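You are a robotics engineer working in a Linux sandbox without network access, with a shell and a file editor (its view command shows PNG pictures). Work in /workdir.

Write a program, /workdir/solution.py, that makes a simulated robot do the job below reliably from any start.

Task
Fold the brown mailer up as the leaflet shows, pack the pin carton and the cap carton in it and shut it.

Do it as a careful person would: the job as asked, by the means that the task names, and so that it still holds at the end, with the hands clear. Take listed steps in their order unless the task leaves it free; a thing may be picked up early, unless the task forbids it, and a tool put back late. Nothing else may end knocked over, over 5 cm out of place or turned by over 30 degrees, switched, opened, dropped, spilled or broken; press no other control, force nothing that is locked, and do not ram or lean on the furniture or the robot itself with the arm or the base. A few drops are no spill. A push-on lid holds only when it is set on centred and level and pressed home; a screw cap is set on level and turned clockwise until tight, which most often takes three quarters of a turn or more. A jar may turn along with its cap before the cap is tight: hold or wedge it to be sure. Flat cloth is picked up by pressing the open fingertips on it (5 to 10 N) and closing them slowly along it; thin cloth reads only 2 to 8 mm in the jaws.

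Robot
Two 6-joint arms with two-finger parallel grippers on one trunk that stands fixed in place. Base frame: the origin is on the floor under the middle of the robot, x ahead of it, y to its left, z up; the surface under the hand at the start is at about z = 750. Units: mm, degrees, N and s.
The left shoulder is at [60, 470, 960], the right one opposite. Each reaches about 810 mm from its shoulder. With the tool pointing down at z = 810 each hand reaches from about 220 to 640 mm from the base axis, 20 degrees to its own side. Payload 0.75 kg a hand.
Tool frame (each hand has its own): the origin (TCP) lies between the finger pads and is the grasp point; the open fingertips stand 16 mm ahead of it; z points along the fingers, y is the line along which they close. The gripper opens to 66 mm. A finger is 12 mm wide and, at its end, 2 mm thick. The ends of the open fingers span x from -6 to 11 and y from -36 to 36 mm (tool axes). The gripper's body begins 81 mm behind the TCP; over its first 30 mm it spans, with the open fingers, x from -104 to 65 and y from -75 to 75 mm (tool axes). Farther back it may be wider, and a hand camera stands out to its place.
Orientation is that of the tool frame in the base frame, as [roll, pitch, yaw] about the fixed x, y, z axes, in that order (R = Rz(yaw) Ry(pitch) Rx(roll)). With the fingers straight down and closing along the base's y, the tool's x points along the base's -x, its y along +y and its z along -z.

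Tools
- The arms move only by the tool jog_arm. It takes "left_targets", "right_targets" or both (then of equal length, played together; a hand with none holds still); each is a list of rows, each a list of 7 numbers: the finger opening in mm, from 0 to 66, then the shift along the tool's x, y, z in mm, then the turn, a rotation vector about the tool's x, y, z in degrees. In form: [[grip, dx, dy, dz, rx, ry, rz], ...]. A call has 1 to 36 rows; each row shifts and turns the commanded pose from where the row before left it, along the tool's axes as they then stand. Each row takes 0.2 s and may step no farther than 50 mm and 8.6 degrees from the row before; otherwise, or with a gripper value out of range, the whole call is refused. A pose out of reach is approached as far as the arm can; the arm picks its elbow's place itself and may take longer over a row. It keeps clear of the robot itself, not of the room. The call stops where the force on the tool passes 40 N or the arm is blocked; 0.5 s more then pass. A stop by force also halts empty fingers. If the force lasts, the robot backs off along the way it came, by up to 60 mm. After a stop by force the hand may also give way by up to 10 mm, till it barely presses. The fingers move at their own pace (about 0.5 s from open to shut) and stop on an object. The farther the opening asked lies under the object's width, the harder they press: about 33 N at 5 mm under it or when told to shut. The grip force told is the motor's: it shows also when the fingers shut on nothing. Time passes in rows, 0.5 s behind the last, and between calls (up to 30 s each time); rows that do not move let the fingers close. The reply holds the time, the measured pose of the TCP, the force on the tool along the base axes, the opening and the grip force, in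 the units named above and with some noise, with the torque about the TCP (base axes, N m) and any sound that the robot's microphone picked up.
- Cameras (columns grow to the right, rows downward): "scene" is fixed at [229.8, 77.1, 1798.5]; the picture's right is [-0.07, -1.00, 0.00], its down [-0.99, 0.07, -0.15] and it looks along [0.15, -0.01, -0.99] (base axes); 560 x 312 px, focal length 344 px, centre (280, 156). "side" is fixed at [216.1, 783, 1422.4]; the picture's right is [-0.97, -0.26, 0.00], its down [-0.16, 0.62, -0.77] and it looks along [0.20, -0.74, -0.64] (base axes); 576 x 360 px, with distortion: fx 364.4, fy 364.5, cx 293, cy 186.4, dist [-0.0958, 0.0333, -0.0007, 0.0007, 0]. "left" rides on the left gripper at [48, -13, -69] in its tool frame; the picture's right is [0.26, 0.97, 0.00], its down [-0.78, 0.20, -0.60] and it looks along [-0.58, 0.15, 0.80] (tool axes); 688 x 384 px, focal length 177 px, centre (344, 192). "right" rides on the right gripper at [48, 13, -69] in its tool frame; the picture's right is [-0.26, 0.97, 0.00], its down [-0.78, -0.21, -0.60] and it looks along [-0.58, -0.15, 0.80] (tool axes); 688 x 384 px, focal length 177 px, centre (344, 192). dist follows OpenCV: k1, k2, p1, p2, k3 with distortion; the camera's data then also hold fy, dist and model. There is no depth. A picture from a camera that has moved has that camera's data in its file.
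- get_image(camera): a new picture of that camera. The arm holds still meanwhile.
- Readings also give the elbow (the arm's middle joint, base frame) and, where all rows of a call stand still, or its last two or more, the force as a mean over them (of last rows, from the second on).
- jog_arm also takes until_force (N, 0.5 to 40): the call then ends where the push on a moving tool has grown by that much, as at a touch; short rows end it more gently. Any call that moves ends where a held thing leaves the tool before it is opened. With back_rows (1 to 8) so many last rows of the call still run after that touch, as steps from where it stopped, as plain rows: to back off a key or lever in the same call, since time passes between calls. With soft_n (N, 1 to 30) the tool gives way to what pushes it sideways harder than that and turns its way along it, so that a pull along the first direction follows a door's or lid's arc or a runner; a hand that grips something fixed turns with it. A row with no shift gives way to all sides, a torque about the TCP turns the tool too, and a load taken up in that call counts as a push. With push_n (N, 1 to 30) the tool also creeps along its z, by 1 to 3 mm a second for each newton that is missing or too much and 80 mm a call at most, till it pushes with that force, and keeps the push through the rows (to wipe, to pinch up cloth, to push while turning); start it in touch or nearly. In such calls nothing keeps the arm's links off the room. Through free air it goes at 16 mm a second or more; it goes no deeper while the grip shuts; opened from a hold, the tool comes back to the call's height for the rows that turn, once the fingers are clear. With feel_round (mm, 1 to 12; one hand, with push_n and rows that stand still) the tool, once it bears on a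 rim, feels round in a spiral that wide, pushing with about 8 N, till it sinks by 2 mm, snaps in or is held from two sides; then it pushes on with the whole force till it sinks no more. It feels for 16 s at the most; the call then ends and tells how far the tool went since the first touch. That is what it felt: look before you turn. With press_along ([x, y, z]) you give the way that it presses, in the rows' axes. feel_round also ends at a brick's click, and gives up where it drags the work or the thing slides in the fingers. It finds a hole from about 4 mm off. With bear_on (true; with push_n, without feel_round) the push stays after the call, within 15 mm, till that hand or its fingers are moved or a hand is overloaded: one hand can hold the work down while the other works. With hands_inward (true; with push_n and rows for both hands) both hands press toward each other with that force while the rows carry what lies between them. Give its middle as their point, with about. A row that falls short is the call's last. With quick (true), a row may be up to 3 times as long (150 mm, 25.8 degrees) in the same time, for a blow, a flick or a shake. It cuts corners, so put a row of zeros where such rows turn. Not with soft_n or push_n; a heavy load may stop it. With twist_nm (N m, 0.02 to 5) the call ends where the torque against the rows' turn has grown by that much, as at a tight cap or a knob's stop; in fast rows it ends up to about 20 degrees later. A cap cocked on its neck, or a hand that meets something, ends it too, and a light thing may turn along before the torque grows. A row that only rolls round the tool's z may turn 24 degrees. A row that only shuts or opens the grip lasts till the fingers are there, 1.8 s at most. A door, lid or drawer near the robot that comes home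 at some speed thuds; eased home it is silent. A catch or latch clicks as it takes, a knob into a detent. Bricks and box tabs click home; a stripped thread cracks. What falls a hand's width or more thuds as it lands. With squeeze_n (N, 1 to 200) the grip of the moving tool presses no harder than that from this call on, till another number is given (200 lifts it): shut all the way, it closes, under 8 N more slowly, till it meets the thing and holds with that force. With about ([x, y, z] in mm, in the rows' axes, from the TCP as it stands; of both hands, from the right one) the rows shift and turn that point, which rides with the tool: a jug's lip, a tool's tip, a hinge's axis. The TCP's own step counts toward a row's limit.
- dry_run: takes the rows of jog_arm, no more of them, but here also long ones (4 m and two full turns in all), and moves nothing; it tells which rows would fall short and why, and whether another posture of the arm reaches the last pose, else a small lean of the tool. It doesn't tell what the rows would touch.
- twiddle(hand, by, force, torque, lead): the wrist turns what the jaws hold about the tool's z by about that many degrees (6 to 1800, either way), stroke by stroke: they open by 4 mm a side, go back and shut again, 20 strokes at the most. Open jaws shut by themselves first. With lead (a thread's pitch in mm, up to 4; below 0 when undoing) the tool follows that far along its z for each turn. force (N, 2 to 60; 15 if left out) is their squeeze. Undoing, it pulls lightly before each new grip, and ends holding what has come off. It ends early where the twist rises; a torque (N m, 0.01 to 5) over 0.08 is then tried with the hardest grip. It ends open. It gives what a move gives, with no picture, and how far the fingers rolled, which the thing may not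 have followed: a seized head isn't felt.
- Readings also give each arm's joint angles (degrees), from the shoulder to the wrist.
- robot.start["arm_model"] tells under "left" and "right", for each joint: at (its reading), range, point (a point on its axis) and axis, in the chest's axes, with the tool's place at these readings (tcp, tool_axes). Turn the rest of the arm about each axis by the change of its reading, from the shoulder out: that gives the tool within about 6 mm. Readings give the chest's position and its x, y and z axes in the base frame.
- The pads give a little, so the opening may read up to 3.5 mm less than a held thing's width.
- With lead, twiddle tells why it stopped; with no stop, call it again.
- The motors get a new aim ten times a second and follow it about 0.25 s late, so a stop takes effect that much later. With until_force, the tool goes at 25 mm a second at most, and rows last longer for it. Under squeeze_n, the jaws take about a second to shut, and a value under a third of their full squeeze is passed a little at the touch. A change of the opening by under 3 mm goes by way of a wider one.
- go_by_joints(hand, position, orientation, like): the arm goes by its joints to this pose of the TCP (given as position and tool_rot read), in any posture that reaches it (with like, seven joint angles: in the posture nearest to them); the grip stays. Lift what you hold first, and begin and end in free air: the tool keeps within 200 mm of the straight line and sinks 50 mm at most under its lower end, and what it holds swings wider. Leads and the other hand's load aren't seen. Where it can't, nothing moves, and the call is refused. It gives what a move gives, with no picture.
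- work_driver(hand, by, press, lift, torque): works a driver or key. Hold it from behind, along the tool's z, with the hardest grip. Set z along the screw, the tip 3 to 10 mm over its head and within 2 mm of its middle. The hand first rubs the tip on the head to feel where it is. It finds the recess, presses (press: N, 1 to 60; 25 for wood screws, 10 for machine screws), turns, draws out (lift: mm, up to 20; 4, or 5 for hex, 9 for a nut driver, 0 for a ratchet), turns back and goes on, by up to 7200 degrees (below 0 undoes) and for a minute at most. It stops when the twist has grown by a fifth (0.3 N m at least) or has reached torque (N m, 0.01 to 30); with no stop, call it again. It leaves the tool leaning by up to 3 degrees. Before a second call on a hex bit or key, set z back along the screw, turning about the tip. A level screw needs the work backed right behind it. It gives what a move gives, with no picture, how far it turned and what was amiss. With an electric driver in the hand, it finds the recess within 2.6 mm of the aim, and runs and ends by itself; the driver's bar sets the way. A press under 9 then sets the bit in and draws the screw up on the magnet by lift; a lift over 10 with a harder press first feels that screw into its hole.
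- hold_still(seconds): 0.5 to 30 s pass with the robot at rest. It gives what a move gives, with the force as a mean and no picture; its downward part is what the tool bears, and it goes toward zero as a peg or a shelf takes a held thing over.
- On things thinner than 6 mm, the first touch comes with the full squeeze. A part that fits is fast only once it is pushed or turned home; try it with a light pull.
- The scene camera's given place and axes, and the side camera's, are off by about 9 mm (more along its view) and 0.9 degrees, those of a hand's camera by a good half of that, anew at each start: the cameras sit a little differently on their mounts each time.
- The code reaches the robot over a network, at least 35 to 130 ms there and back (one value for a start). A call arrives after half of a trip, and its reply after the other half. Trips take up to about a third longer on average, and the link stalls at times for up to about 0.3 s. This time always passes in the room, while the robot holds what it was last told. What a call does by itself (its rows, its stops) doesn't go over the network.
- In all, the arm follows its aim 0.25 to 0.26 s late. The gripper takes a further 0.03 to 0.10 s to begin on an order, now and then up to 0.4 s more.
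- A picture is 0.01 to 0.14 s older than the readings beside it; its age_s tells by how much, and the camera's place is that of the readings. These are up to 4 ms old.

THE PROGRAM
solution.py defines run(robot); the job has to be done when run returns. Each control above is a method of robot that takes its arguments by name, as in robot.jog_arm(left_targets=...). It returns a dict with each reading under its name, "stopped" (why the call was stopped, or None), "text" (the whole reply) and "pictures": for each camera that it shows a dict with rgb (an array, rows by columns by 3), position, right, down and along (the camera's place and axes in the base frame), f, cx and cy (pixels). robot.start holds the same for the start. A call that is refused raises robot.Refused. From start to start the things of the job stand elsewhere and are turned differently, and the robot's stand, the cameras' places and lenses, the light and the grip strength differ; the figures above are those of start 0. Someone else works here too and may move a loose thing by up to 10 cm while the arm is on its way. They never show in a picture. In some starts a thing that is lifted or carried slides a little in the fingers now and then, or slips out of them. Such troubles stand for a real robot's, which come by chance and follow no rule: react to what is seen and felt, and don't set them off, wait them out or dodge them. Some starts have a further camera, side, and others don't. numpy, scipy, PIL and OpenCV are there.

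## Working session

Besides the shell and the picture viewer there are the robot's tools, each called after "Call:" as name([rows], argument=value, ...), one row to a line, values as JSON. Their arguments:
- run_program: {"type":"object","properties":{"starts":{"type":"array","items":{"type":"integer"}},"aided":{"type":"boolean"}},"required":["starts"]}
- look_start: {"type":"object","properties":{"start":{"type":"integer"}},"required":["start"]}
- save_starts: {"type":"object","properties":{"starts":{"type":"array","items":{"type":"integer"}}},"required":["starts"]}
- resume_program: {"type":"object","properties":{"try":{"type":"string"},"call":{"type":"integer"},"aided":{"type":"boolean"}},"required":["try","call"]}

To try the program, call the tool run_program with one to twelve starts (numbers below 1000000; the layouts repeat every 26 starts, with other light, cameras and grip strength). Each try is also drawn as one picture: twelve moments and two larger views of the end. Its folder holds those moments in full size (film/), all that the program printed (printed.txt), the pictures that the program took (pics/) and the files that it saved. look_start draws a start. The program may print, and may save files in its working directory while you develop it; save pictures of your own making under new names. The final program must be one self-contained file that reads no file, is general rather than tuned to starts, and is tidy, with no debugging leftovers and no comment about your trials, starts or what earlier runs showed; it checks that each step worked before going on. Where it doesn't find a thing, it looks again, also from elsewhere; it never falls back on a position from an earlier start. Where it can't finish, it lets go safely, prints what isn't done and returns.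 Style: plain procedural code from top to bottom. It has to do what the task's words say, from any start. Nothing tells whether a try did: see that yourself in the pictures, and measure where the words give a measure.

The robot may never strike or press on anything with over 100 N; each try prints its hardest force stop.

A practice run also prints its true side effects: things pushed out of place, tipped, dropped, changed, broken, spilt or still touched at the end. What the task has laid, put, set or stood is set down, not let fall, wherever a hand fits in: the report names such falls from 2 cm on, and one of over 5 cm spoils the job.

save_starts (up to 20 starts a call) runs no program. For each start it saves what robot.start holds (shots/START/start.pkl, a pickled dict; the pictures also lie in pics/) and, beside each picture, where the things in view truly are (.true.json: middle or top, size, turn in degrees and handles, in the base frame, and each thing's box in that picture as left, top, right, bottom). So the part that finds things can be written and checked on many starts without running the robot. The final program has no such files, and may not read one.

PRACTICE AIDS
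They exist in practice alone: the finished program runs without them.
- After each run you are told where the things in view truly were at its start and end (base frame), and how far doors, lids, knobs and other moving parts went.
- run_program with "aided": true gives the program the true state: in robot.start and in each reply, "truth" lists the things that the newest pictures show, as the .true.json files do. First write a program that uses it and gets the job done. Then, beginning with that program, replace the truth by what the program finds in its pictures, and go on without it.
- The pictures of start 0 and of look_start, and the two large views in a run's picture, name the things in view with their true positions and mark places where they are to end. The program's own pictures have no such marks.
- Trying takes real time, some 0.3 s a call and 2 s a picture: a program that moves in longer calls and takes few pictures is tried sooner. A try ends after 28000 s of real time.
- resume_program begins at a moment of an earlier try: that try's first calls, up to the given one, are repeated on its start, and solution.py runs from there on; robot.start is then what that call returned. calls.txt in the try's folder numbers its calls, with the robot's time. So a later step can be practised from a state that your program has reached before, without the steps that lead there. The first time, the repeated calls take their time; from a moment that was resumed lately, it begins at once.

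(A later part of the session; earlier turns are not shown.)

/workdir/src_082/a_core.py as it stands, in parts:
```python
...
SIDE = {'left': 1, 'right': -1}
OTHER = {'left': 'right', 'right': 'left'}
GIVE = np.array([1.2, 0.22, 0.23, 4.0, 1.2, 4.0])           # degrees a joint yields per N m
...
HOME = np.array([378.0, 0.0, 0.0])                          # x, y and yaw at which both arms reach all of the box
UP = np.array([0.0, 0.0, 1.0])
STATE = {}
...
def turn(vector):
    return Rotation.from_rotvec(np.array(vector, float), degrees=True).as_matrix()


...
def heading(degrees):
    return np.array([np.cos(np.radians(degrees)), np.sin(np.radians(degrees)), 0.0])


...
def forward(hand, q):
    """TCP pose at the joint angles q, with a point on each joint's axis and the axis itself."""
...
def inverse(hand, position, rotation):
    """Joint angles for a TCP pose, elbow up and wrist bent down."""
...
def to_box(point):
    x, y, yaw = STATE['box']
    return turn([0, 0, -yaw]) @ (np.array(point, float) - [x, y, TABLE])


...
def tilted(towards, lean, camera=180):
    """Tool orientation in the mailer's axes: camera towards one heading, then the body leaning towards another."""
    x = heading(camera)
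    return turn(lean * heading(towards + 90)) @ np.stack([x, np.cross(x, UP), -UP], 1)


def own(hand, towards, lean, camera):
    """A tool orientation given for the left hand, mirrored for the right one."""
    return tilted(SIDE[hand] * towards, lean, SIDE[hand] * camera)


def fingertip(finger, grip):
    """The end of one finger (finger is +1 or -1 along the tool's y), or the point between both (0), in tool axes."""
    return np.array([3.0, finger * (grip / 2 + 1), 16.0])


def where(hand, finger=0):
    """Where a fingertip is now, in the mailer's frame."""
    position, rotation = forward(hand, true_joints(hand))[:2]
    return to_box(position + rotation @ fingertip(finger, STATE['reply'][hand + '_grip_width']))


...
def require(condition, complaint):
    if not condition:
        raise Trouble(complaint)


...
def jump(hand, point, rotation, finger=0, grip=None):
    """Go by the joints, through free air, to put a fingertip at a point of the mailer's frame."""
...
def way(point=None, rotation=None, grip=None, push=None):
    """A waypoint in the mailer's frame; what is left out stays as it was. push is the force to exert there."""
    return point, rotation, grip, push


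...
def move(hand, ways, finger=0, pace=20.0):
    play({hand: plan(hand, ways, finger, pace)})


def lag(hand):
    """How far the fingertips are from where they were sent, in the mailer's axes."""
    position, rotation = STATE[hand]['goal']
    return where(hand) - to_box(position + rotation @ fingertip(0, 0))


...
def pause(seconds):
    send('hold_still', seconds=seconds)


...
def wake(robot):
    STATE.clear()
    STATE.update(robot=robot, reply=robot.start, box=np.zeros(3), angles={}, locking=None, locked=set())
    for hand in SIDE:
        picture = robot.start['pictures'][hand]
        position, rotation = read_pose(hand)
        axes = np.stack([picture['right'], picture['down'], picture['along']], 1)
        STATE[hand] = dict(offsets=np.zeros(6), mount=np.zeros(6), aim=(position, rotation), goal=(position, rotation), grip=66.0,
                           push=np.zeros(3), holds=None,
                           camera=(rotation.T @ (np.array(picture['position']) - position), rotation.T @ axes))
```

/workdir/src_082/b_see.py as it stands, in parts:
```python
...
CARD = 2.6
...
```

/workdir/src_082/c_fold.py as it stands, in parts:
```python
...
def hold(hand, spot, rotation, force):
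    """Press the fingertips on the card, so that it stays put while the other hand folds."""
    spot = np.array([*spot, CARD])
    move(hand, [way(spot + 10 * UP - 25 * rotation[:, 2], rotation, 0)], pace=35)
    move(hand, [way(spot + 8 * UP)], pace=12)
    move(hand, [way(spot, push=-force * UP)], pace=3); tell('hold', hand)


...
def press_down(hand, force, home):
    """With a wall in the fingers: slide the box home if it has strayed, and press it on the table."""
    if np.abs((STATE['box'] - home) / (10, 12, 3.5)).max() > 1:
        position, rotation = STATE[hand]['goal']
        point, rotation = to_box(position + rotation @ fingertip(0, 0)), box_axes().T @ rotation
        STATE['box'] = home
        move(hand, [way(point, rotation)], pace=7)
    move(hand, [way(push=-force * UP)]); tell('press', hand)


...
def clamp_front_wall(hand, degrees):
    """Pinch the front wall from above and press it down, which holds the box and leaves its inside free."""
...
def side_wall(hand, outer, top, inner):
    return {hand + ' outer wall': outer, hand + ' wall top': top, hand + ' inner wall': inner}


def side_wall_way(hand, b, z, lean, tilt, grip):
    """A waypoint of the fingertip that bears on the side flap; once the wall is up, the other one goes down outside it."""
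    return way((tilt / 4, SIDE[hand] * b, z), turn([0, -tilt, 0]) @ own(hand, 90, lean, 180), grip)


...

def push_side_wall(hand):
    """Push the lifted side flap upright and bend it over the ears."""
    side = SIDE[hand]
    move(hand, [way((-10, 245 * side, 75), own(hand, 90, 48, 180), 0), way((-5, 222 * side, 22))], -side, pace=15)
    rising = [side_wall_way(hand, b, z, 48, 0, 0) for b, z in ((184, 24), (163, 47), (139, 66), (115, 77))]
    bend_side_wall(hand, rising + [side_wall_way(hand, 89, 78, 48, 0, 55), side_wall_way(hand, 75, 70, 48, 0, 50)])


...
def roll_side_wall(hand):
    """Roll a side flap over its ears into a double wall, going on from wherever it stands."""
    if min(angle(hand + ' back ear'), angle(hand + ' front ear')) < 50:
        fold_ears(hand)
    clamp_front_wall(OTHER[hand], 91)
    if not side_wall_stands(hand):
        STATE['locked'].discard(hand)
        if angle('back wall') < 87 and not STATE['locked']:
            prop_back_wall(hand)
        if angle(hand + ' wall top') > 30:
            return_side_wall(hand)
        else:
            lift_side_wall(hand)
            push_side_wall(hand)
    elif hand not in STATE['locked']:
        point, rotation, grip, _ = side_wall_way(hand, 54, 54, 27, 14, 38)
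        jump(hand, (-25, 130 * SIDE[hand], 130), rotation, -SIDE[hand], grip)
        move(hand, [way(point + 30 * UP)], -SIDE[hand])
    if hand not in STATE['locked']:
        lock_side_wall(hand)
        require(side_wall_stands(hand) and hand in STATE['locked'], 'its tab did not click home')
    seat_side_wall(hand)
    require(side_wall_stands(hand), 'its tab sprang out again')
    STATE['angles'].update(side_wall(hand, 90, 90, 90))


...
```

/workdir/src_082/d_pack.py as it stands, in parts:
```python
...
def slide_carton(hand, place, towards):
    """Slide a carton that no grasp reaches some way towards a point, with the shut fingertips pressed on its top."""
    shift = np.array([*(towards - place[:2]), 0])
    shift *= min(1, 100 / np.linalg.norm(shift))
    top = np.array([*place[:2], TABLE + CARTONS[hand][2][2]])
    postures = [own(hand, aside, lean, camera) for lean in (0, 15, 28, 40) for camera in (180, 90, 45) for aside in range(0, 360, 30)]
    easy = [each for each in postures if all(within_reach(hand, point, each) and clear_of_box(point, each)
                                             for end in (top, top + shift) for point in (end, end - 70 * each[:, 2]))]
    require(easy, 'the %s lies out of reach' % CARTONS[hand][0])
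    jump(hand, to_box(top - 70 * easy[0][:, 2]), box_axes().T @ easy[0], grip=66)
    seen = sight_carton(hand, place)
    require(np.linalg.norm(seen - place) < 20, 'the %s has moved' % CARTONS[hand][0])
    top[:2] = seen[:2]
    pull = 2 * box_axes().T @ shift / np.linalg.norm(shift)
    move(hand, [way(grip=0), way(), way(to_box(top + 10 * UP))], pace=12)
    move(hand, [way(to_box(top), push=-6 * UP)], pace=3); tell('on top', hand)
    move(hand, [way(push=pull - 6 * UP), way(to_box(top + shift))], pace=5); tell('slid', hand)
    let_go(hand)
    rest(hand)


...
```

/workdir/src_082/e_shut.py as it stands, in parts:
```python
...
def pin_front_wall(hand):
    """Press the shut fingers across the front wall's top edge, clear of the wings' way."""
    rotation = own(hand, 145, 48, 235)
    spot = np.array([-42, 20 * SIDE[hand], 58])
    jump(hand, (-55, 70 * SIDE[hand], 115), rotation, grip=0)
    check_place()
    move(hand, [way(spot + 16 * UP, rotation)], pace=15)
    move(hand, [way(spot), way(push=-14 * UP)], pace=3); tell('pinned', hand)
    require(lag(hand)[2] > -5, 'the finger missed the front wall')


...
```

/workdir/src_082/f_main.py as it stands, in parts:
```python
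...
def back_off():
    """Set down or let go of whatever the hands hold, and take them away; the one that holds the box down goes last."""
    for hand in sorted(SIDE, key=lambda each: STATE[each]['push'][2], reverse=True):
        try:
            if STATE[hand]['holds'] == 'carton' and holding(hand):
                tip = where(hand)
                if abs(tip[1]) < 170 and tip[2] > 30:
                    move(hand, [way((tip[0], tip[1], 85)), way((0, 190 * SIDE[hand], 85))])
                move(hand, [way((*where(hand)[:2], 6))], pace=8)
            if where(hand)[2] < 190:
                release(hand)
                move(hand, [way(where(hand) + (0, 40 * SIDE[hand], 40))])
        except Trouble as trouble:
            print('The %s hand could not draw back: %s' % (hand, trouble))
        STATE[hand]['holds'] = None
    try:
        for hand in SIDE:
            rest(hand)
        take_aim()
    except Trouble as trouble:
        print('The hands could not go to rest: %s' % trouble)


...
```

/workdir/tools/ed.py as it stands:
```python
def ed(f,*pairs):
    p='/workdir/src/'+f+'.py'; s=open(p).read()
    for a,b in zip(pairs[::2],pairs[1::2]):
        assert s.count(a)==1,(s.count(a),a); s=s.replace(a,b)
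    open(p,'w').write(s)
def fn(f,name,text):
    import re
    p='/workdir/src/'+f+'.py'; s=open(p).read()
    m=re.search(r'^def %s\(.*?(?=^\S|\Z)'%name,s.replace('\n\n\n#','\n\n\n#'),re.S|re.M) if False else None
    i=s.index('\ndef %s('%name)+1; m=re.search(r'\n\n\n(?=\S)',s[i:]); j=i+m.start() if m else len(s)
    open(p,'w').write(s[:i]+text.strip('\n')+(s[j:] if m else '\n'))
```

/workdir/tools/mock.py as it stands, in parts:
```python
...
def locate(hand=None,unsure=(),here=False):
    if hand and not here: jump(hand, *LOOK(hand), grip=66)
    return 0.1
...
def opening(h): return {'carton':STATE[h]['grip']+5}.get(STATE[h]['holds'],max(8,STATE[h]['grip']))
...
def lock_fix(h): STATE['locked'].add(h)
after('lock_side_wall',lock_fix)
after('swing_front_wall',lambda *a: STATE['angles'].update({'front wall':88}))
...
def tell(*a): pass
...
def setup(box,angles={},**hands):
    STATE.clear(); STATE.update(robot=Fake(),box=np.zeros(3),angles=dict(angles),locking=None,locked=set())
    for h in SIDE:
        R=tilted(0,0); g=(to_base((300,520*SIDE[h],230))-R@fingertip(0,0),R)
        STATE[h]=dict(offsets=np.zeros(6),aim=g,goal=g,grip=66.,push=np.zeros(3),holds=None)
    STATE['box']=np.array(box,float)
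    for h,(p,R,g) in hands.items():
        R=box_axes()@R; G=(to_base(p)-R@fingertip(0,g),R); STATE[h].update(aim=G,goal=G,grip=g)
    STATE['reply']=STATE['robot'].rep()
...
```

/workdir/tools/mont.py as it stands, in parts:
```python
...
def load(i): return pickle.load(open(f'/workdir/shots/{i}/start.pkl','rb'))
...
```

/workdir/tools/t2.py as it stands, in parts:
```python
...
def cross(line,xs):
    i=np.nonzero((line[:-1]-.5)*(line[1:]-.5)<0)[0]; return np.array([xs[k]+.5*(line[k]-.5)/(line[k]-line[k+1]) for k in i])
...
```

```bash
cd /workdir; H='Lbe|Lfe|Rbe|Rfe|Rw|lid|Lw|Rlidw'; W=150 ./lg 82.517 7 8 "$H|Lin|Lout|Ltop" | sed -n '/ over /,$p' | grep -v 'LOC s \|front wall\|press\| out \| in ' | head -34; echo -- 513; W=150 ./lg 82.513 6 7 'Rbe|Rfe|Rw|lid|Rlidw' | grep -B5 -A1 'caught'; echo -- 3; W=150 ./lg 82.3 9 10 "$H|Lin|Lout|Ltop|Rin|Rout|Rtop" | grep -B7 -A8 '!!'; echo -- 519;  W=150 ./lg 82.519 9 10 "$H|Lin|Lout|Ltop|Rin|Rout|Rtop" | grep -B3 -A2 '!!'; for s in 523 522 515; do echo -- $s; W=120 ./lg 82.$s 0 2 | grep -v LOC | head -14 | grep 'top\|slid\|pin(\|!!'; done
```

```text
292 over r(5 -53 71) e(3.4 -0.8 4.9) F(1 -0 2) [-1 6 1 y0] Rin=9 Rout=90 Rtop=66 b=83 f=89
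295 comb r(5 -52 59) e(1.7 2.3 5.4) F(1 1 2) [-1 6 1 y0] Rin=9 Rout=89 Rtop=89 b=83 f=89
296 comb r(7 -59 48) e(2.0 1.2 6.4) F(1 1 3) [-1 6 1 y0] Rin=35 Rout=89 Rtop=93 b=84 f=89
298 lost r(11 -76 37) e(2.4 2.1 4.5) F(1 1 1) g24.3 [0 6 2 y0] Rin=53 Rout=89 Rtop=96 b=85 f=89
!! roll the right side wall over: go_by_joints was refused: it found no way there; nothing moved
299  [0 6 2 y0] Rin=58 Rout=89 Rtop=97 b=86 f=89
300 lost l(-56 26 23) e(-5.3 -66.5 -114.2) F(-0 -1 0) [4 7 2 y-2] Rin=58 Rout=89 Rtop=97 b=86 f=87
322 LOC s+r (375.7 4.1 3.5) sh0.56 {b=83 f=89 Rin=98 Rout=88 Rtop=82} [3 41 1 y-4] Rin=33 Rout=50 Rtop=58 b=85 f=89
325 comb r(4 -59 58) e(0.9 -4.6 4.4) F(-7 -9 9) [4 41 1 y-4] Rin=14 Rout=36 Rtop=104 b=85 f=89
326 comb r(10 -58 57) e(4.7 2.1 14.7) F(-7 -8 17) [5 43 1 y-3] Rin=20 Rout=40 Rtop=101 b=85 f=89
328 comb r(12 -57 58) e(3.9 9.5 24.3) F(-6 -7 19) [5 43 1 y-3] Rin=25 Rout=39 Rtop=96 b=85 f=89
330 pinch r(15 -64 55) e(3.6 13.6 30.6) F(-9 -9 25) [7 46 1 y-2] Rin=21 Rout=30 Rtop=102 b=86 f=89
340 locked r(-16 -149 129) e(-0.6 0.9 -0.7) F(0 1 -1) [7 46 2 y-3] Rin=32 Rout=23 Rtop=62 b=88 f=89
343 LOC s+r (381.8 -0.7 1.5) sh0.57 {b=86 f=90 Rin=100 Rout=80 Rtop=45} [0 50 2 y0] Rin=32 Rout=23 b=88 f=89
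!! roll the right side wall over: its tab did not click home
343  [0 50 2 y0] Rin=32 Rout=23 b=88 f=89
360 LOC s+r (380.1 -7.3 1.2) sh0.54 {b=86 f=90 Rin=98 Rout=88 Rtop=82 tuck=-3} [0 57 1 y0] Rin=32 Rout=23 Rtop=62 b=87 f=88
363 comb r(3 -55 55) e(-0.7 -0.9 1.0) F(0 -0 -1) [0 57 1 y0] Rin=32 Rout=18 Rtop=62 b=87 f=89
364 comb r(8 -62 43) e(2.2 -2.0 1.1) F(-0 -1 0) [0 57 1 y0] Rin=30 Rout=13 Rtop=65 b=87 f=89
366 comb r(9 -70 34) e(1.6 -3.4 -0.2) F(-2 -3 2) [0 57 1 y-1] Rin=27 Rout=13 Rtop=65 b=87 f=89
368 pinch r(18 -90 22) e(6.7 -12.5 -1.7) F(1 -5 1) g2.1 [1 61 2 y1] Rin=7 Rout=6 Rtop=75 b=87 f=89
378 locked r(-16 -148 130) e(-1.1 1.6 0.1) F(1 -0 -2) [1 61 2 y0] Rin=23 Rout=12 b=86 f=89
381 LOC s+r (381.8 -9.2 1.2) sh0.54 {b=87 f=92 Rin=98 Rout=88 Rtop=82 tuck=-5} [-1 62 2 y0] Rin=23 Rout=12 Rtop=62 b=86 f=89
!! roll the right side wall over: its tab did not click home
381  [-1 62 2 y0] Rin=23 Rout=12 Rtop=62 b=86 f=89
398 LOC s+r (380.1 44.2 0.4) sh0.72 {b=85 f=89 Rin=60 Rout=28 Rtop=48 tuck=-2} [-1 11 2 y1] Rin=23 Rout=12 Rtop=62 b=86 f=89
401 over r(1 -55 61) e(-0.8 -3.4 -5.1) F(0 -1 -1) [-1 11 2 y1] Rin=30 Rout=71 Rtop=80 b=85 f=89
404 comb r(2 -51 56) e(-1.8 2.6 2.2) F(-1 0 1) g40.1 [-1 11 1 y1] Rin=52 Rout=80 Rtop=63 b=88 f=89
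405 comb r(22 -63 60) e(16.5 -3.3 17.5) F(-1 -12 11) [4 13 1 y-1] Rin=50 Rout=77 Rtop=66 b=88 f=89
407 lost r(9 -72 35) e(0.1 5.9 2.5) F(1 2 -0) [6 12 2 y-2] Rin=83 Rout=88 Rtop=78 b=88 f=89
!! roll the right side wall over: go_by_joints was refused: it found no way there; nothing moved
407  [6 12 2 y-2] Rin=83 Rout=88 Rtop=78 b=88 f=89
425 LOC s+r (380.5 -0.6 1.2) sh0.86 {b=82 f=90 Rin=62 Rout=52 Rtop=52} [0 9 2 y0] Rin=51 b=84 f=89
428 over r(1 -54 63) e(-0.6 -1.8 -3.3) F(1 -1 -2) [0 9 2 y0] Rin=51 Rout=77 Rtop=60 b=84 f=89
-- 513
227 set l(-26 214 43) e(-0.0 0.4 -2.7) F(0 1 -2) [-3 -5 2 y1] Lbe=87 Lfe=84 Lout=6 b=88 f=89
229 low l(-9 199 2) e(-0.8 -0.0 -0.3) F(-1 0 1) [-3 -5 2 y1] Lbe=87 Lfe=84 Lout=6 b=88 f=89
230 curl l(-7 139 84) e(-1.0 3.5 -5.5) F(-1 1 -2) [-3 -5 2 y1] Lbe=87 Lfe=86 Lin=6 Lout=54 Ltop=6 b=88 f=89
232 set l(-9 235 82) e(1.0 0.5 -2.5) F(2 -0 -1) [-3 -5 2 y1] Lfe=84 b=88 f=89
235 over l(23 71 67) e(21.1 18.7 1.4) F(2 12 5) [6 -15 1 y-5] Lbe=105 Lfe=104 Lin=2 Lout=91 Ltop=37 b=88 f=89
!! pretend: the side flap caught on something
235  [6 -15 1 y-5] Lbe=105 Lfe=104 Lin=2 Lout=91 Ltop=37 b=88 f=89
-- 3
351 LOC s (374.0 0.4 -1.7) sh0.89 {b=85 f=87} [2 -5 2 y0] 
354 LOC s+l (374.4 -0.1 -1.3) sh0.83 {b=86 f=90} [2 -5 2 y-1]
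356 packed (-46 65 0) 0.04 0.13 [2 -5 2 y-1] b=86 f=89
356 packed (44 37 0) 0.31 0.00 [2 -5 2 y-1] b=86 f=89
358 seek (242 363 54) 0.73 [2 -5 2 y-1] 
360 sight (1 0 2) 0.77 [2 -5 2 y-1] f=89
362 on top l(-137 360 19) e(2.1 0.1 2.0) F(-1 2 18) [2 -5 2 y-1] f=89
!! pack the pin carton: stopped in row 6 (left hand): the force on the tool passed its limit at 41 N (the readings are from after the stop); the comma
363  [2 -5 2 y-1] f=89
369 LOC s (374.0 0.3 -1.6) sh0.91 {b=86 f=88} [2 -5 2 y0] 
372 LOC s+l (374.4 -0.0 -1.2) sh0.80 {b=86 f=90} [2 -5 2 y-1]
374 packed (-35 74 0) 0.04 0.00 [2 -5 2 y-1] b=86 f=89
374 packed (44 26 0) 0.29 0.00 [2 -5 2 y-1] b=86 f=89
376 seek (248 360 54) 0.73 [2 -5 2 y-1] 
378 sight (0 1 2) 0.77 [2 -5 2 y-1] f=89
380 sight (0 -1 0) 0.76 [2 -5 2 y-1] f=89
-- 519
363 sight (0 0 0) 0.73 [-3 2 2 y0] b=89
365 grasp l(169 270 7) e(0.0 0.1 1.0) F(3 -2 -4) g53.6 [-3 2 2 y0] b=89
366 lift l(168 270 17) e(-1.1 0.2 -4.0) F(3 -1 -3) g53.6 [-3 2 2 y0] b=89
!! pack the pin carton: a carton slipped out of the fingers
367  [-3 2 2 y0] b=89 f=89
374 LOC s (382.8 0.4 -1.6) sh0.73 {b=87 f=90} [-3 2 2 y1] 
-- 523
-- 522
   pin(-81 423 8) y182 t0 cap(98 -254 9) y111 t0
34 on top l(-80 421 17) e(-0.5 -0.8 -0.1) F(1 1 5) [-1 0 1 y1] 
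35 slid l(-57 318 12) e(-3.9 -13.2 -5.0) F(-2 0 0) [-1 0 1 y1] 
   pin(-79 414 8) y181 t0 cap(98 -254 9) y111 t0
   pin(-79 414 8) y181 t0 cap(98 -254 9) y111 t0
45 on top r(95 -253 19) e(-1.3 0.5 1.3) F(-2 -2 12) [-1 0 1 y1] 
46 slid r(196 -247 20) e(-0.4 4.8 2.1) F(-4 -1 8) [-1 0 1 y1] 
   pin(-79 414 8) y181 t0 cap(199 -248 9) y112 t0
-- 515
   pin(-122 243 8) y194 t0 cap(158 -325 9) y-152 t0
34 on top l(-120 244 18) e(-0.6 -0.2 1.2) F(-1 -0 10) [-3 -3 1 y-1] 
35 slid l(-83 338 19) e(2.5 -0.5 1.5) F(0 -4 6) [-3 -3 1 y-1] 
   pin(-86 330 8) y196 t0 cap(158 -325 9) y-152 t0
   pin(-86 330 8) y196 t0 cap(158 -325 9) y-152 t0
45 on top r(163 -320 19) e(-0.2 -0.2 0.9) F(-1 -1 7) [-3 -3 1 y-1] 
46 slid r(184 -232 19) e(-0.4 1.7 1.1) F(0 -2 5) [-3 -3 1 y-1] 
   pin(-86 330 8) y196 t0 cap(180 -237 9) y-153 t0
```

```bash
cd /workdir; cat > /tmp/k.py <<'E'
import pickle
L=pickle.load(open('/workdir/runs/082_start3/log.pkl','rb'))
np.set_printoptions(suppress=True,precision=2)
def K(h,p,R):
    q=inverse(h,p-R@fingertip(0,0),R); P,A=forward(h,q)[2:]
    J=np.cross(A,p-P).T
    return np.linalg.inv(J@np.diag(np.radians(GIVE)/1000)@J.T),q
for n,k,st,r in L:
    if 361<=n<=364:
        print(n,k,r['left_position'],r['left_tool_rot'],r['left_ft_force'],r['left_joint angles'],(r['stopped'] or '')[:60])
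        p,R=st['left']['goal']
        if n==362: k,q=K('left',p+R@fingertip(0,0),R); print(R,k,q,sep='\n')
L=pickle.load(open('/workdir/runs/082_start522/log.pkl','rb'))
for n,k,st,r in L:
    if n==34:
        p,R=st['left']['goal']; k,q=K('left',p+R@fingertip(0,0),R); print(R,k,q,sep='\n')
for lean in (15,28,40):
  for cam in (180,90):
    k,q=K('left',np.array([242,363,767.]),own('left',-11,lean,cam)); print(lean,cam,k@heading(-11),q)
print('peel')
for h in ('left',):
  for lean in (30,40,20):
    k,q=K(h,np.array([352,215,751.]),own(h,90,lean,180)); print(lean,k@heading(-90),q)
E
python3 tools/mock.py < /tmp/k.py
```

```text
361 jog_arm [258.8, 360.7, 789.3] [179.1, -11.8, 175.8] [1.2, 0.9, 1.1] [25.8, 10.7, 0.0, 138.9, 5.2, 41.9, 17.1] 
362 jog_arm [258.8, 361.4, 780.3] [179.0, -11.8, 175.4] [-1.1, 2.1, 17.8] [25.7, 12.6, 0.0, 139.1, 5.2, 39.9, 16.7] 
[[-0.97  0.   -0.26]
 [ 0.    1.    0.  ]
 [ 0.26 -0.   -0.97]]
[[ 0.49 -0.04 -0.07]
 [-0.04  0.45  0.28]
 [-0.07  0.28  3.8 ]]
[-23.87  12.57 139.5   -9.    42.05 -16.44]
363 jog_arm [264.4, 360.4, 780.1] [178.7, -13.7, 175.2] [4.0, -1.1, 1.9] [25.2, 14.2, 0.0, 136.6, 5.2, 42.7, 16.0] stopped in row 6 (left hand): the force on the tool passed i
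364 jog_arm [301.0, 362.7, 905.1] [177.5, -13.4, 176.8] [0.6, 0.9, -1.1] [22.5, -0.4, 0.0, 122.9, 2.2, 71.0, 18.0] 
[[-1.  0.  0.]
 [ 0.  1.  0.]
 [ 0.  0. -1.]]
[[ 0.76 -0.07 -0.55]
 [-0.07  0.18  0.07]
 [-0.55  0.07  1.47]]
[-7.03 33.08 97.65  0.   49.26 -7.03]
15 180 [ 0.49 -0.13 -0.1 ] [-26.14  12.86 138.94  -5.7   42.84 -21.46]
15 90 [ 0.49 -0.13 -0.12] [-27.    12.59 139.19  -6.03  42.81  67.95]
28 180 [ 0.58 -0.14  0.26] [-23.96  21.2  129.57  -7.23  56.83 -18.52]
28 90 [ 0.57 -0.15  0.26] [-24.68  20.87 129.84  -7.62  56.85  71.05]
40 180 [ 0.74 -0.18  0.4 ] [-22.59  29.45 121.12  -7.95  69.03 -17.07]
40 90 [ 0.73 -0.19  0.4 ] [-23.22  29.08 121.39  -8.38  69.09  72.59]
peel
30 [ 0.48 -0.82 -0.89] [-26.5   26.42 125.23 -64.36  29.76  31.13]
40 [ 0.44 -0.84 -0.84] [-21.51  29.32 127.54 -81.97  37.15  52.74]
20 [ 0.4  -0.71 -0.79] [-31.56  25.37 121.61 -38.84  27.69   2.32]
```

```bash
cd /workdir; python3 - <<'E'
exec(open('/workdir/tools/ed.py').read())
ed('d_pack','''    move(hand, [way(to_box(top), push=-6 * UP)], pace=3); tell('on top', hand)
    move(hand, [way(push=pull - 6 * UP), way(to_box(top + shift))], pace=5); tell('slid', hand)
''','''    move(hand, [way(to_box(top), push=-5 * UP)], pace=2); tell('on top', hand)
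    for point in np.linspace(to_box(top), to_box(top + shift), 7):
        point[2] = np.clip(where(hand)[2], point[2] - 4, point[2] + 4)
        move(hand, [way(point, push=pull - 7 * UP)], pace=2.5); tell('slid', hand)
''','min(1, 100 / np.linalg.norm(shift))','min(1, 85 / np.linalg.norm(shift))')
fn('c_fold','lock_side_wall','''
def round_side_wall(hand, lean, width, grip=0, height=24):
    """The waypoint of a hand with one finger on either side of a side wall that is so wide, leaning outwards by lean."""
    rotation = turn([-SIDE[hand] * lean, 0, 0]) @ turn([0, -36, 0]) @ tilted(0, 0)
    return way((11, SIDE[hand] * (89.5 - width / 2), height), rotation, grip)


def comb_side_wall(hand):
    """Stroke the inner wall down into the box, resting on the way so that the fold over the ears takes a set."""
    for each in ((54, 54, 27, 14, 38), (60, 42, 20, 22, 30)):
        move(hand, [side_wall_way(hand, *each)], -SIDE[hand], pace=5); tell('comb', hand, -SIDE[hand])
        require(lag(hand)[2] < 13, 'a finger came down on the wall')
    pause(5)
    move(hand, [side_wall_way(hand, 67, 34, 11, 31, 21)], -SIDE[hand], pace=5); tell('comb', hand, -SIDE[hand])


def straddle_side_wall(hand):
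    """Come down with the fingers wide open over a wall that is rolled over but not locked."""
    jump(hand, (-15, 150 * SIDE[hand], 140), round_side_wall(hand, 18, 0)[1], grip=66)
    move(hand, [round_side_wall(hand, 14, 22, 66, 85), round_side_wall(hand, 8, 22, 66, 50)], pace=8); tell('straddle', hand)
    require(lag(hand)[2] < 7, 'a finger came down on the wall')
    move(hand, [round_side_wall(hand, 6, 24, 66, 28)], pace=6)


def lock_side_wall(hand):
    """Pinch the inner wall against the outer one and rock the hand until the tab clicks.

    Rocking outwards lifts the tab over the floor; rocking inwards presses it into its slot, so the fingers open while they lean in."""
    def at(*arguments):
        return round_side_wall(hand, *arguments)

    move(hand, [at(6, 28, 28, 26), at(4, 24, 24)], pace=5)
    move(hand, [way(grip=0), way(), way(), way()], pace=30); tell('pinch', hand)
    for out, back in ((8, -8), (10, -10), (12, -10), (12, -11)):
        move(hand, [at(out, 13)], pace=3); tell('out', hand)
        if opening(hand) < 14:
            move(hand, [at(0, 10), at(back, 10)], pace=3); tell('in', hand)
        if hand in STATE['locked']:
            break
    move(hand, [way(grip=26), way(), way()], pace=30)
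    move(hand, [at(0, 10, 30), at(5, 10, 30, 55), at(18, 6, 30, 78), way((-15, 150 * SIDE[hand], 130))], pace=15); tell('locked', hand)
''')
ed('c_fold','''            push_side_wall(hand)
    elif hand not in STATE['locked']:
        point, rotation, grip, _ = side_wall_way(hand, 54, 54, 27, 14, 38)
        jump(hand, (-25, 130 * SIDE[hand], 130), rotation, -SIDE[hand], grip)
        move(hand, [way(point + 30 * UP)], -SIDE[hand])
''','''            push_side_wall(hand)
        comb_side_wall(hand)
    elif hand not in STATE['locked']:
        straddle_side_wall(hand)
''','''    clamp_front_wall(OTHER[hand], 91)
''','''    clamp_front_wall(OTHER[hand], 91)
    STATE['locking'] = hand
''','''    spot = np.array([*spot, CARD])
''','''    spot = np.array([*spot, CARD])
    STATE['holder'] = hand
''','''slide the box home if it has strayed, and press it on the table."""
''','''slide the box home if it has strayed, and press it on the table."""
    STATE['holder'] = hand
''')
ed('e_shut','''    spot = np.array([-42, 20 * SIDE[hand], 58])
''','''    spot = np.array([-42, 20 * SIDE[hand], 58])
    STATE['holder'] = hand
''')
ed('a_core',"angles={}, locking=None","angles={}, holder=None, locking=None")
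ed('f_main',"key=lambda each: STATE[each]['push'][2], reverse=True)","key=lambda each: each == STATE['holder'])")
E
sed -i 's/locking=None,locked=set())/holder=None,locking=None,locked=set())/' tools/mock.py
python3 tools/mock.py <<'E'
ONLY='JUMP'
for h,w in (('left',(90,70,106)),('right',(80,45,100))):
    A={'back wall':88,'front wall':88,'left back ear':85,'left front ear':85,'right back ear':85,'right front ear':85,**side_wall(h,*w),**side_wall(OTHER[h],90,90,90)}
    ONLY='JUMP'; setup(HOME,A); clamp_front_wall(OTHER[h],91); locate(h); ONLY=None; straddle_side_wall(h); print('--')
E
grep -h 'LOC' runs/082_*/log.txt | awk '{for(i=1;i<=NF;i++) if($i ~ /^sh/) print $3, substr($i,3,3)}' | sort | uniq -c | tr '\n' ';'; W=150 ./lg 82.517 7 8 'Lbe|Lfe|Rbe|Rfe|Rw|lid|Lw|Rlidw' | grep 'LOC s '
```

```text
straddle_side_wall:431 l move rail/OTHER 12@15
straddle_side_wall:433 l move rail/OTHER 20@0
--
straddle_side_wall:431 r move rail/OTHER 12@15
straddle_side_wall:433 r move rail/OTHER 20@0; t/Rinner wall 7@3
--
      2 s 0.5;     12 s 0.6;     34 s 0.7;     60 s 0.8;    158 s 0.9;     28 s 1.0;      3 s+l 0.6;     31 s+l 0.7;     63 s+l 0.8;     17 s+l 0.9;      5 s+r 0.5;     10 s+r 0.6;     51 s+r 0.7;     61 s+r 0.8;     55 s+r 0.9;255 LOC s (375.3 -0.9 1.1) sh0.76 {b=86 f=88} [0 5 1 y1] Lin=56 Lout=50 Ltop=58
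257 LOC s (374.9 -1.4 1.2) sh0.79 {b=86 f=84} [0 5 1 y1] Lin=56 Lout=50 Ltop=58 b=87 f=84
311 LOC s (370.4 -34.3 -3.0) sh0.65 {b=84 f=85} [0 42 1 y-1] Ltop=56 Rtop=58
313 LOC s (370.4 -34.6 -2.9) sh0.65 {b=84 f=84} [0 43 1 y-1] Lin=56 Lout=47 Ltop=56 Rin=33 b=86 f=84
350 LOC s (380.1 -0.5 0.3) sh0.62 {b=85 f=85} [0 49 1 y0] Lin=56 Lout=47 Ltop=56
352 LOC s (380.1 -0.4 0.3) sh0.65 {b=85 f=83} [0 49 1 y0] Lin=56 Lout=47 Ltop=56 b=87 f=84
388 LOC s (379.8 -8.3 0.4) sh0.66 {b=87 f=85 tuck=-5} [0 62 1 y0] Lin=56 Lout=47 Ltop=56
390 LOC s (380.0 -8.1 0.5) sh0.67 {b=87 f=83 tuck=-5} [0 62 1 y-1] Lin=56 Lout=47 Ltop=56 b=86 f=84
414 LOC s (405.3 7.9 7.4) sh0.56 {b=84 f=84} [0 5 1 y1] Ltop=56
416 LOC s (405.0 8.4 7.1) sh0.60 {b=84 f=82} [1 5 1 y1] Lin=56 Lout=45 Ltop=56 b=86 f=84
```

```bash
cd /workdir && ls && wc -l src/*.py && grep -n "def locate" -A60 src/b_see.py
```

```text
__pycache__
lg
mk.sh
pics
runs
shots
solution.py
src
src_062
src_064
src_066
src_067
src_071
src_072
src_077
src_080
src_082
start0
tools
view
  316 src/a_core.py
  359 src/b_see.py
  506 src/c_fold.py
  242 src/d_pack.py
  157 src/e_shut.py
   68 src/f_main.py
   90 src/z_dev.py
 1738 total
322:def locate(hand=None, unsure=(), here=False):
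323-    """Find the mailer anew, from above and with one hand's camera; unsure lists, for doubtful folds, how they may stand.
324-
325-    Gives how far, in mm, it was from where it was thought to be."""
326-    if hand and not here:
327-        jump(hand, (10, 225 * SIDE[hand], 200), own(hand, 90, 50, 90), grip=66)
328-    views = [take(name) for name in ('scene', hand) if name]
329-    before = STATE['box']
330-    for choices in unsure:
331-        choose(views, choices)
332-    angles = STATE['angles']
333-    found = find_mailer(views[0], before, 132, before[2] + np.arange(-45, 46, 3))[0]
334-    moved = overlap(views[:1], found, angles) > 1.05 * overlap(views[:1], before, angles)
335-    fits = []
336-    for box in [before] + [found] * int(moved):
337-        STATE.update(box=box, angles=angles)
338-        spreads = {name: 4 for name in ('back wall', 'front wall') if angle(name) > 20}
339-        if angle('back wall') > 20:
340-            spreads.update({name: 3 for name in ('lid', 'tuck flap', 'left wing', 'right wing')})
341-        for _ in range(2 if unsure else 1):
342-            for choices in unsure:
343-                choose(views, choices)
344-                spreads.update({name: 10 for name in choices[0] if name in spreads})
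345-            share = fit_mailer(views, spreads)
346-        fits.append((share, STATE['box'], STATE['angles']))
347-    share, STATE['box'], STATE['angles'] = max(fits, key=lambda fit: fit[0])
348-    report(views, share)
349-    require(share > 0.45, 'the mailer is not seen as it should be')
350-    return np.linalg.norm((STATE['box'] - before) * [1, 1, 2])
351-
352-
353-def one_of(name, *angles):
354-    return [{name: each} for each in angles]
355-
356-
357-def check_place():
358-    """A last look before a hand comes down on the mailer."""
359-    require(locate() < 20, 'the mailer has moved')
```

```bash
cd /workdir && cat tools/final.py && cat src/f_main.py
```

```text
import glob, re, ast
s = ''.join(open(f).read() for f in sorted(glob.glob('/workdir/src/[a-y]_*.py')))
out = []
for line in s.split('\n'):
    if re.match(r'\s*(tell|DEVHOOK|report)\(', line):
        continue
    out.append(re.sub(r'; tell\(.*$', '', line).rstrip())
head = '''"""Fold the brown mailer, pack the pin carton and the cap carton in it and shut it.

The mailer is followed in the pictures with a model of its panels. While one hand holds it down, the other folds:
back and front walls, ears, side walls, and after the packing the lid's flaps and the lid. Card springs back, so each
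fold is bent well past its angle and held there for a while. Units are mm, degrees, N and s.
"""
'''
s = head + '\n'.join(out)
ast.parse(s)
for word in ('tell(', 'DEV', 'f0(', 'report(', 'truth', 'open(', ';  '):
    assert word not in s, word
open('/workdir/solution.py', 'w').write(s)
print(len(out), 'lines; longest', max(map(len, out)), [i + 7 for i, l in enumerate(out) if len(l) > 136])

# ---------------------------------------------------------------- the job

def back_off():
    """Set down or let go of whatever the hands hold, and take them away; the one that holds the box down goes last."""
    for hand in sorted(SIDE, key=lambda each: each == STATE['holder']):
        try:
            if STATE[hand]['holds'] == 'carton' and holding(hand):
                tip = where(hand)
                if abs(tip[1]) < 170 and tip[2] > 30:
                    move(hand, [way((tip[0], tip[1], 85)), way((0, 190 * SIDE[hand], 85))])
                move(hand, [way((*where(hand)[:2], 6))], pace=8)
            if where(hand)[2] < 190:
                release(hand)
                move(hand, [way(where(hand) + (0, 40 * SIDE[hand], 40))])
        except Trouble as trouble:
            print('The %s hand could not draw back: %s' % (hand, trouble))
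        STATE[hand]['holds'] = None
    try:
        for hand in SIDE:
            rest(hand)
        take_aim()
    except Trouble as trouble:
        print('The hands could not go to rest: %s' % trouble)


def attempt(title, step, *arguments):
    """Try a step a few times; each step begins by looking at how things stand and ends by checking its result."""
    for _ in range(6):
        try:
            step(*arguments)
            return True
        except Trouble as trouble:
            print('Trying to %s: %s' % (title, trouble)); tell()
            back_off()
    return False


def find_blank():
    calibrate()
    STATE['first x'] = STATE['box'][0]


STEPS = [('find the blank', find_blank),
         ('move the pin carton aside', clear_carton, 'left'),
         ('move the cap carton aside', clear_carton, 'right'),
         ('raise the back wall', raise_back_wall),
         ('raise the front wall', raise_front_wall),
         ('fold in the right ears', fold_ears, 'right'),
         ('fold in the left ears', fold_ears, 'left'),
         ('roll the left side wall over', roll_side_wall, 'left'),
         ('roll the right side wall over', roll_side_wall, 'right'),
         ('see that both side walls hold', check_side_walls),
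         ('pack the pin carton', pack, 'left'),
         ('pack the cap carton', pack, 'right'),
         ('fold the tuck flap and the left wing', fold_flaps, 'left'),
         ('fold the right wing', fold_flaps, 'right'),
         ('shut the lid', shut_lid)]


def run(robot):
    wake(robot)
    for number, step in enumerate(STEPS):
        if not attempt(*step):
            print('Not done: ' + '; '.join(each[0] for each in STEPS[number:]))
            return
    back_off()
    print('The mailer is folded, packed and shut.')
```

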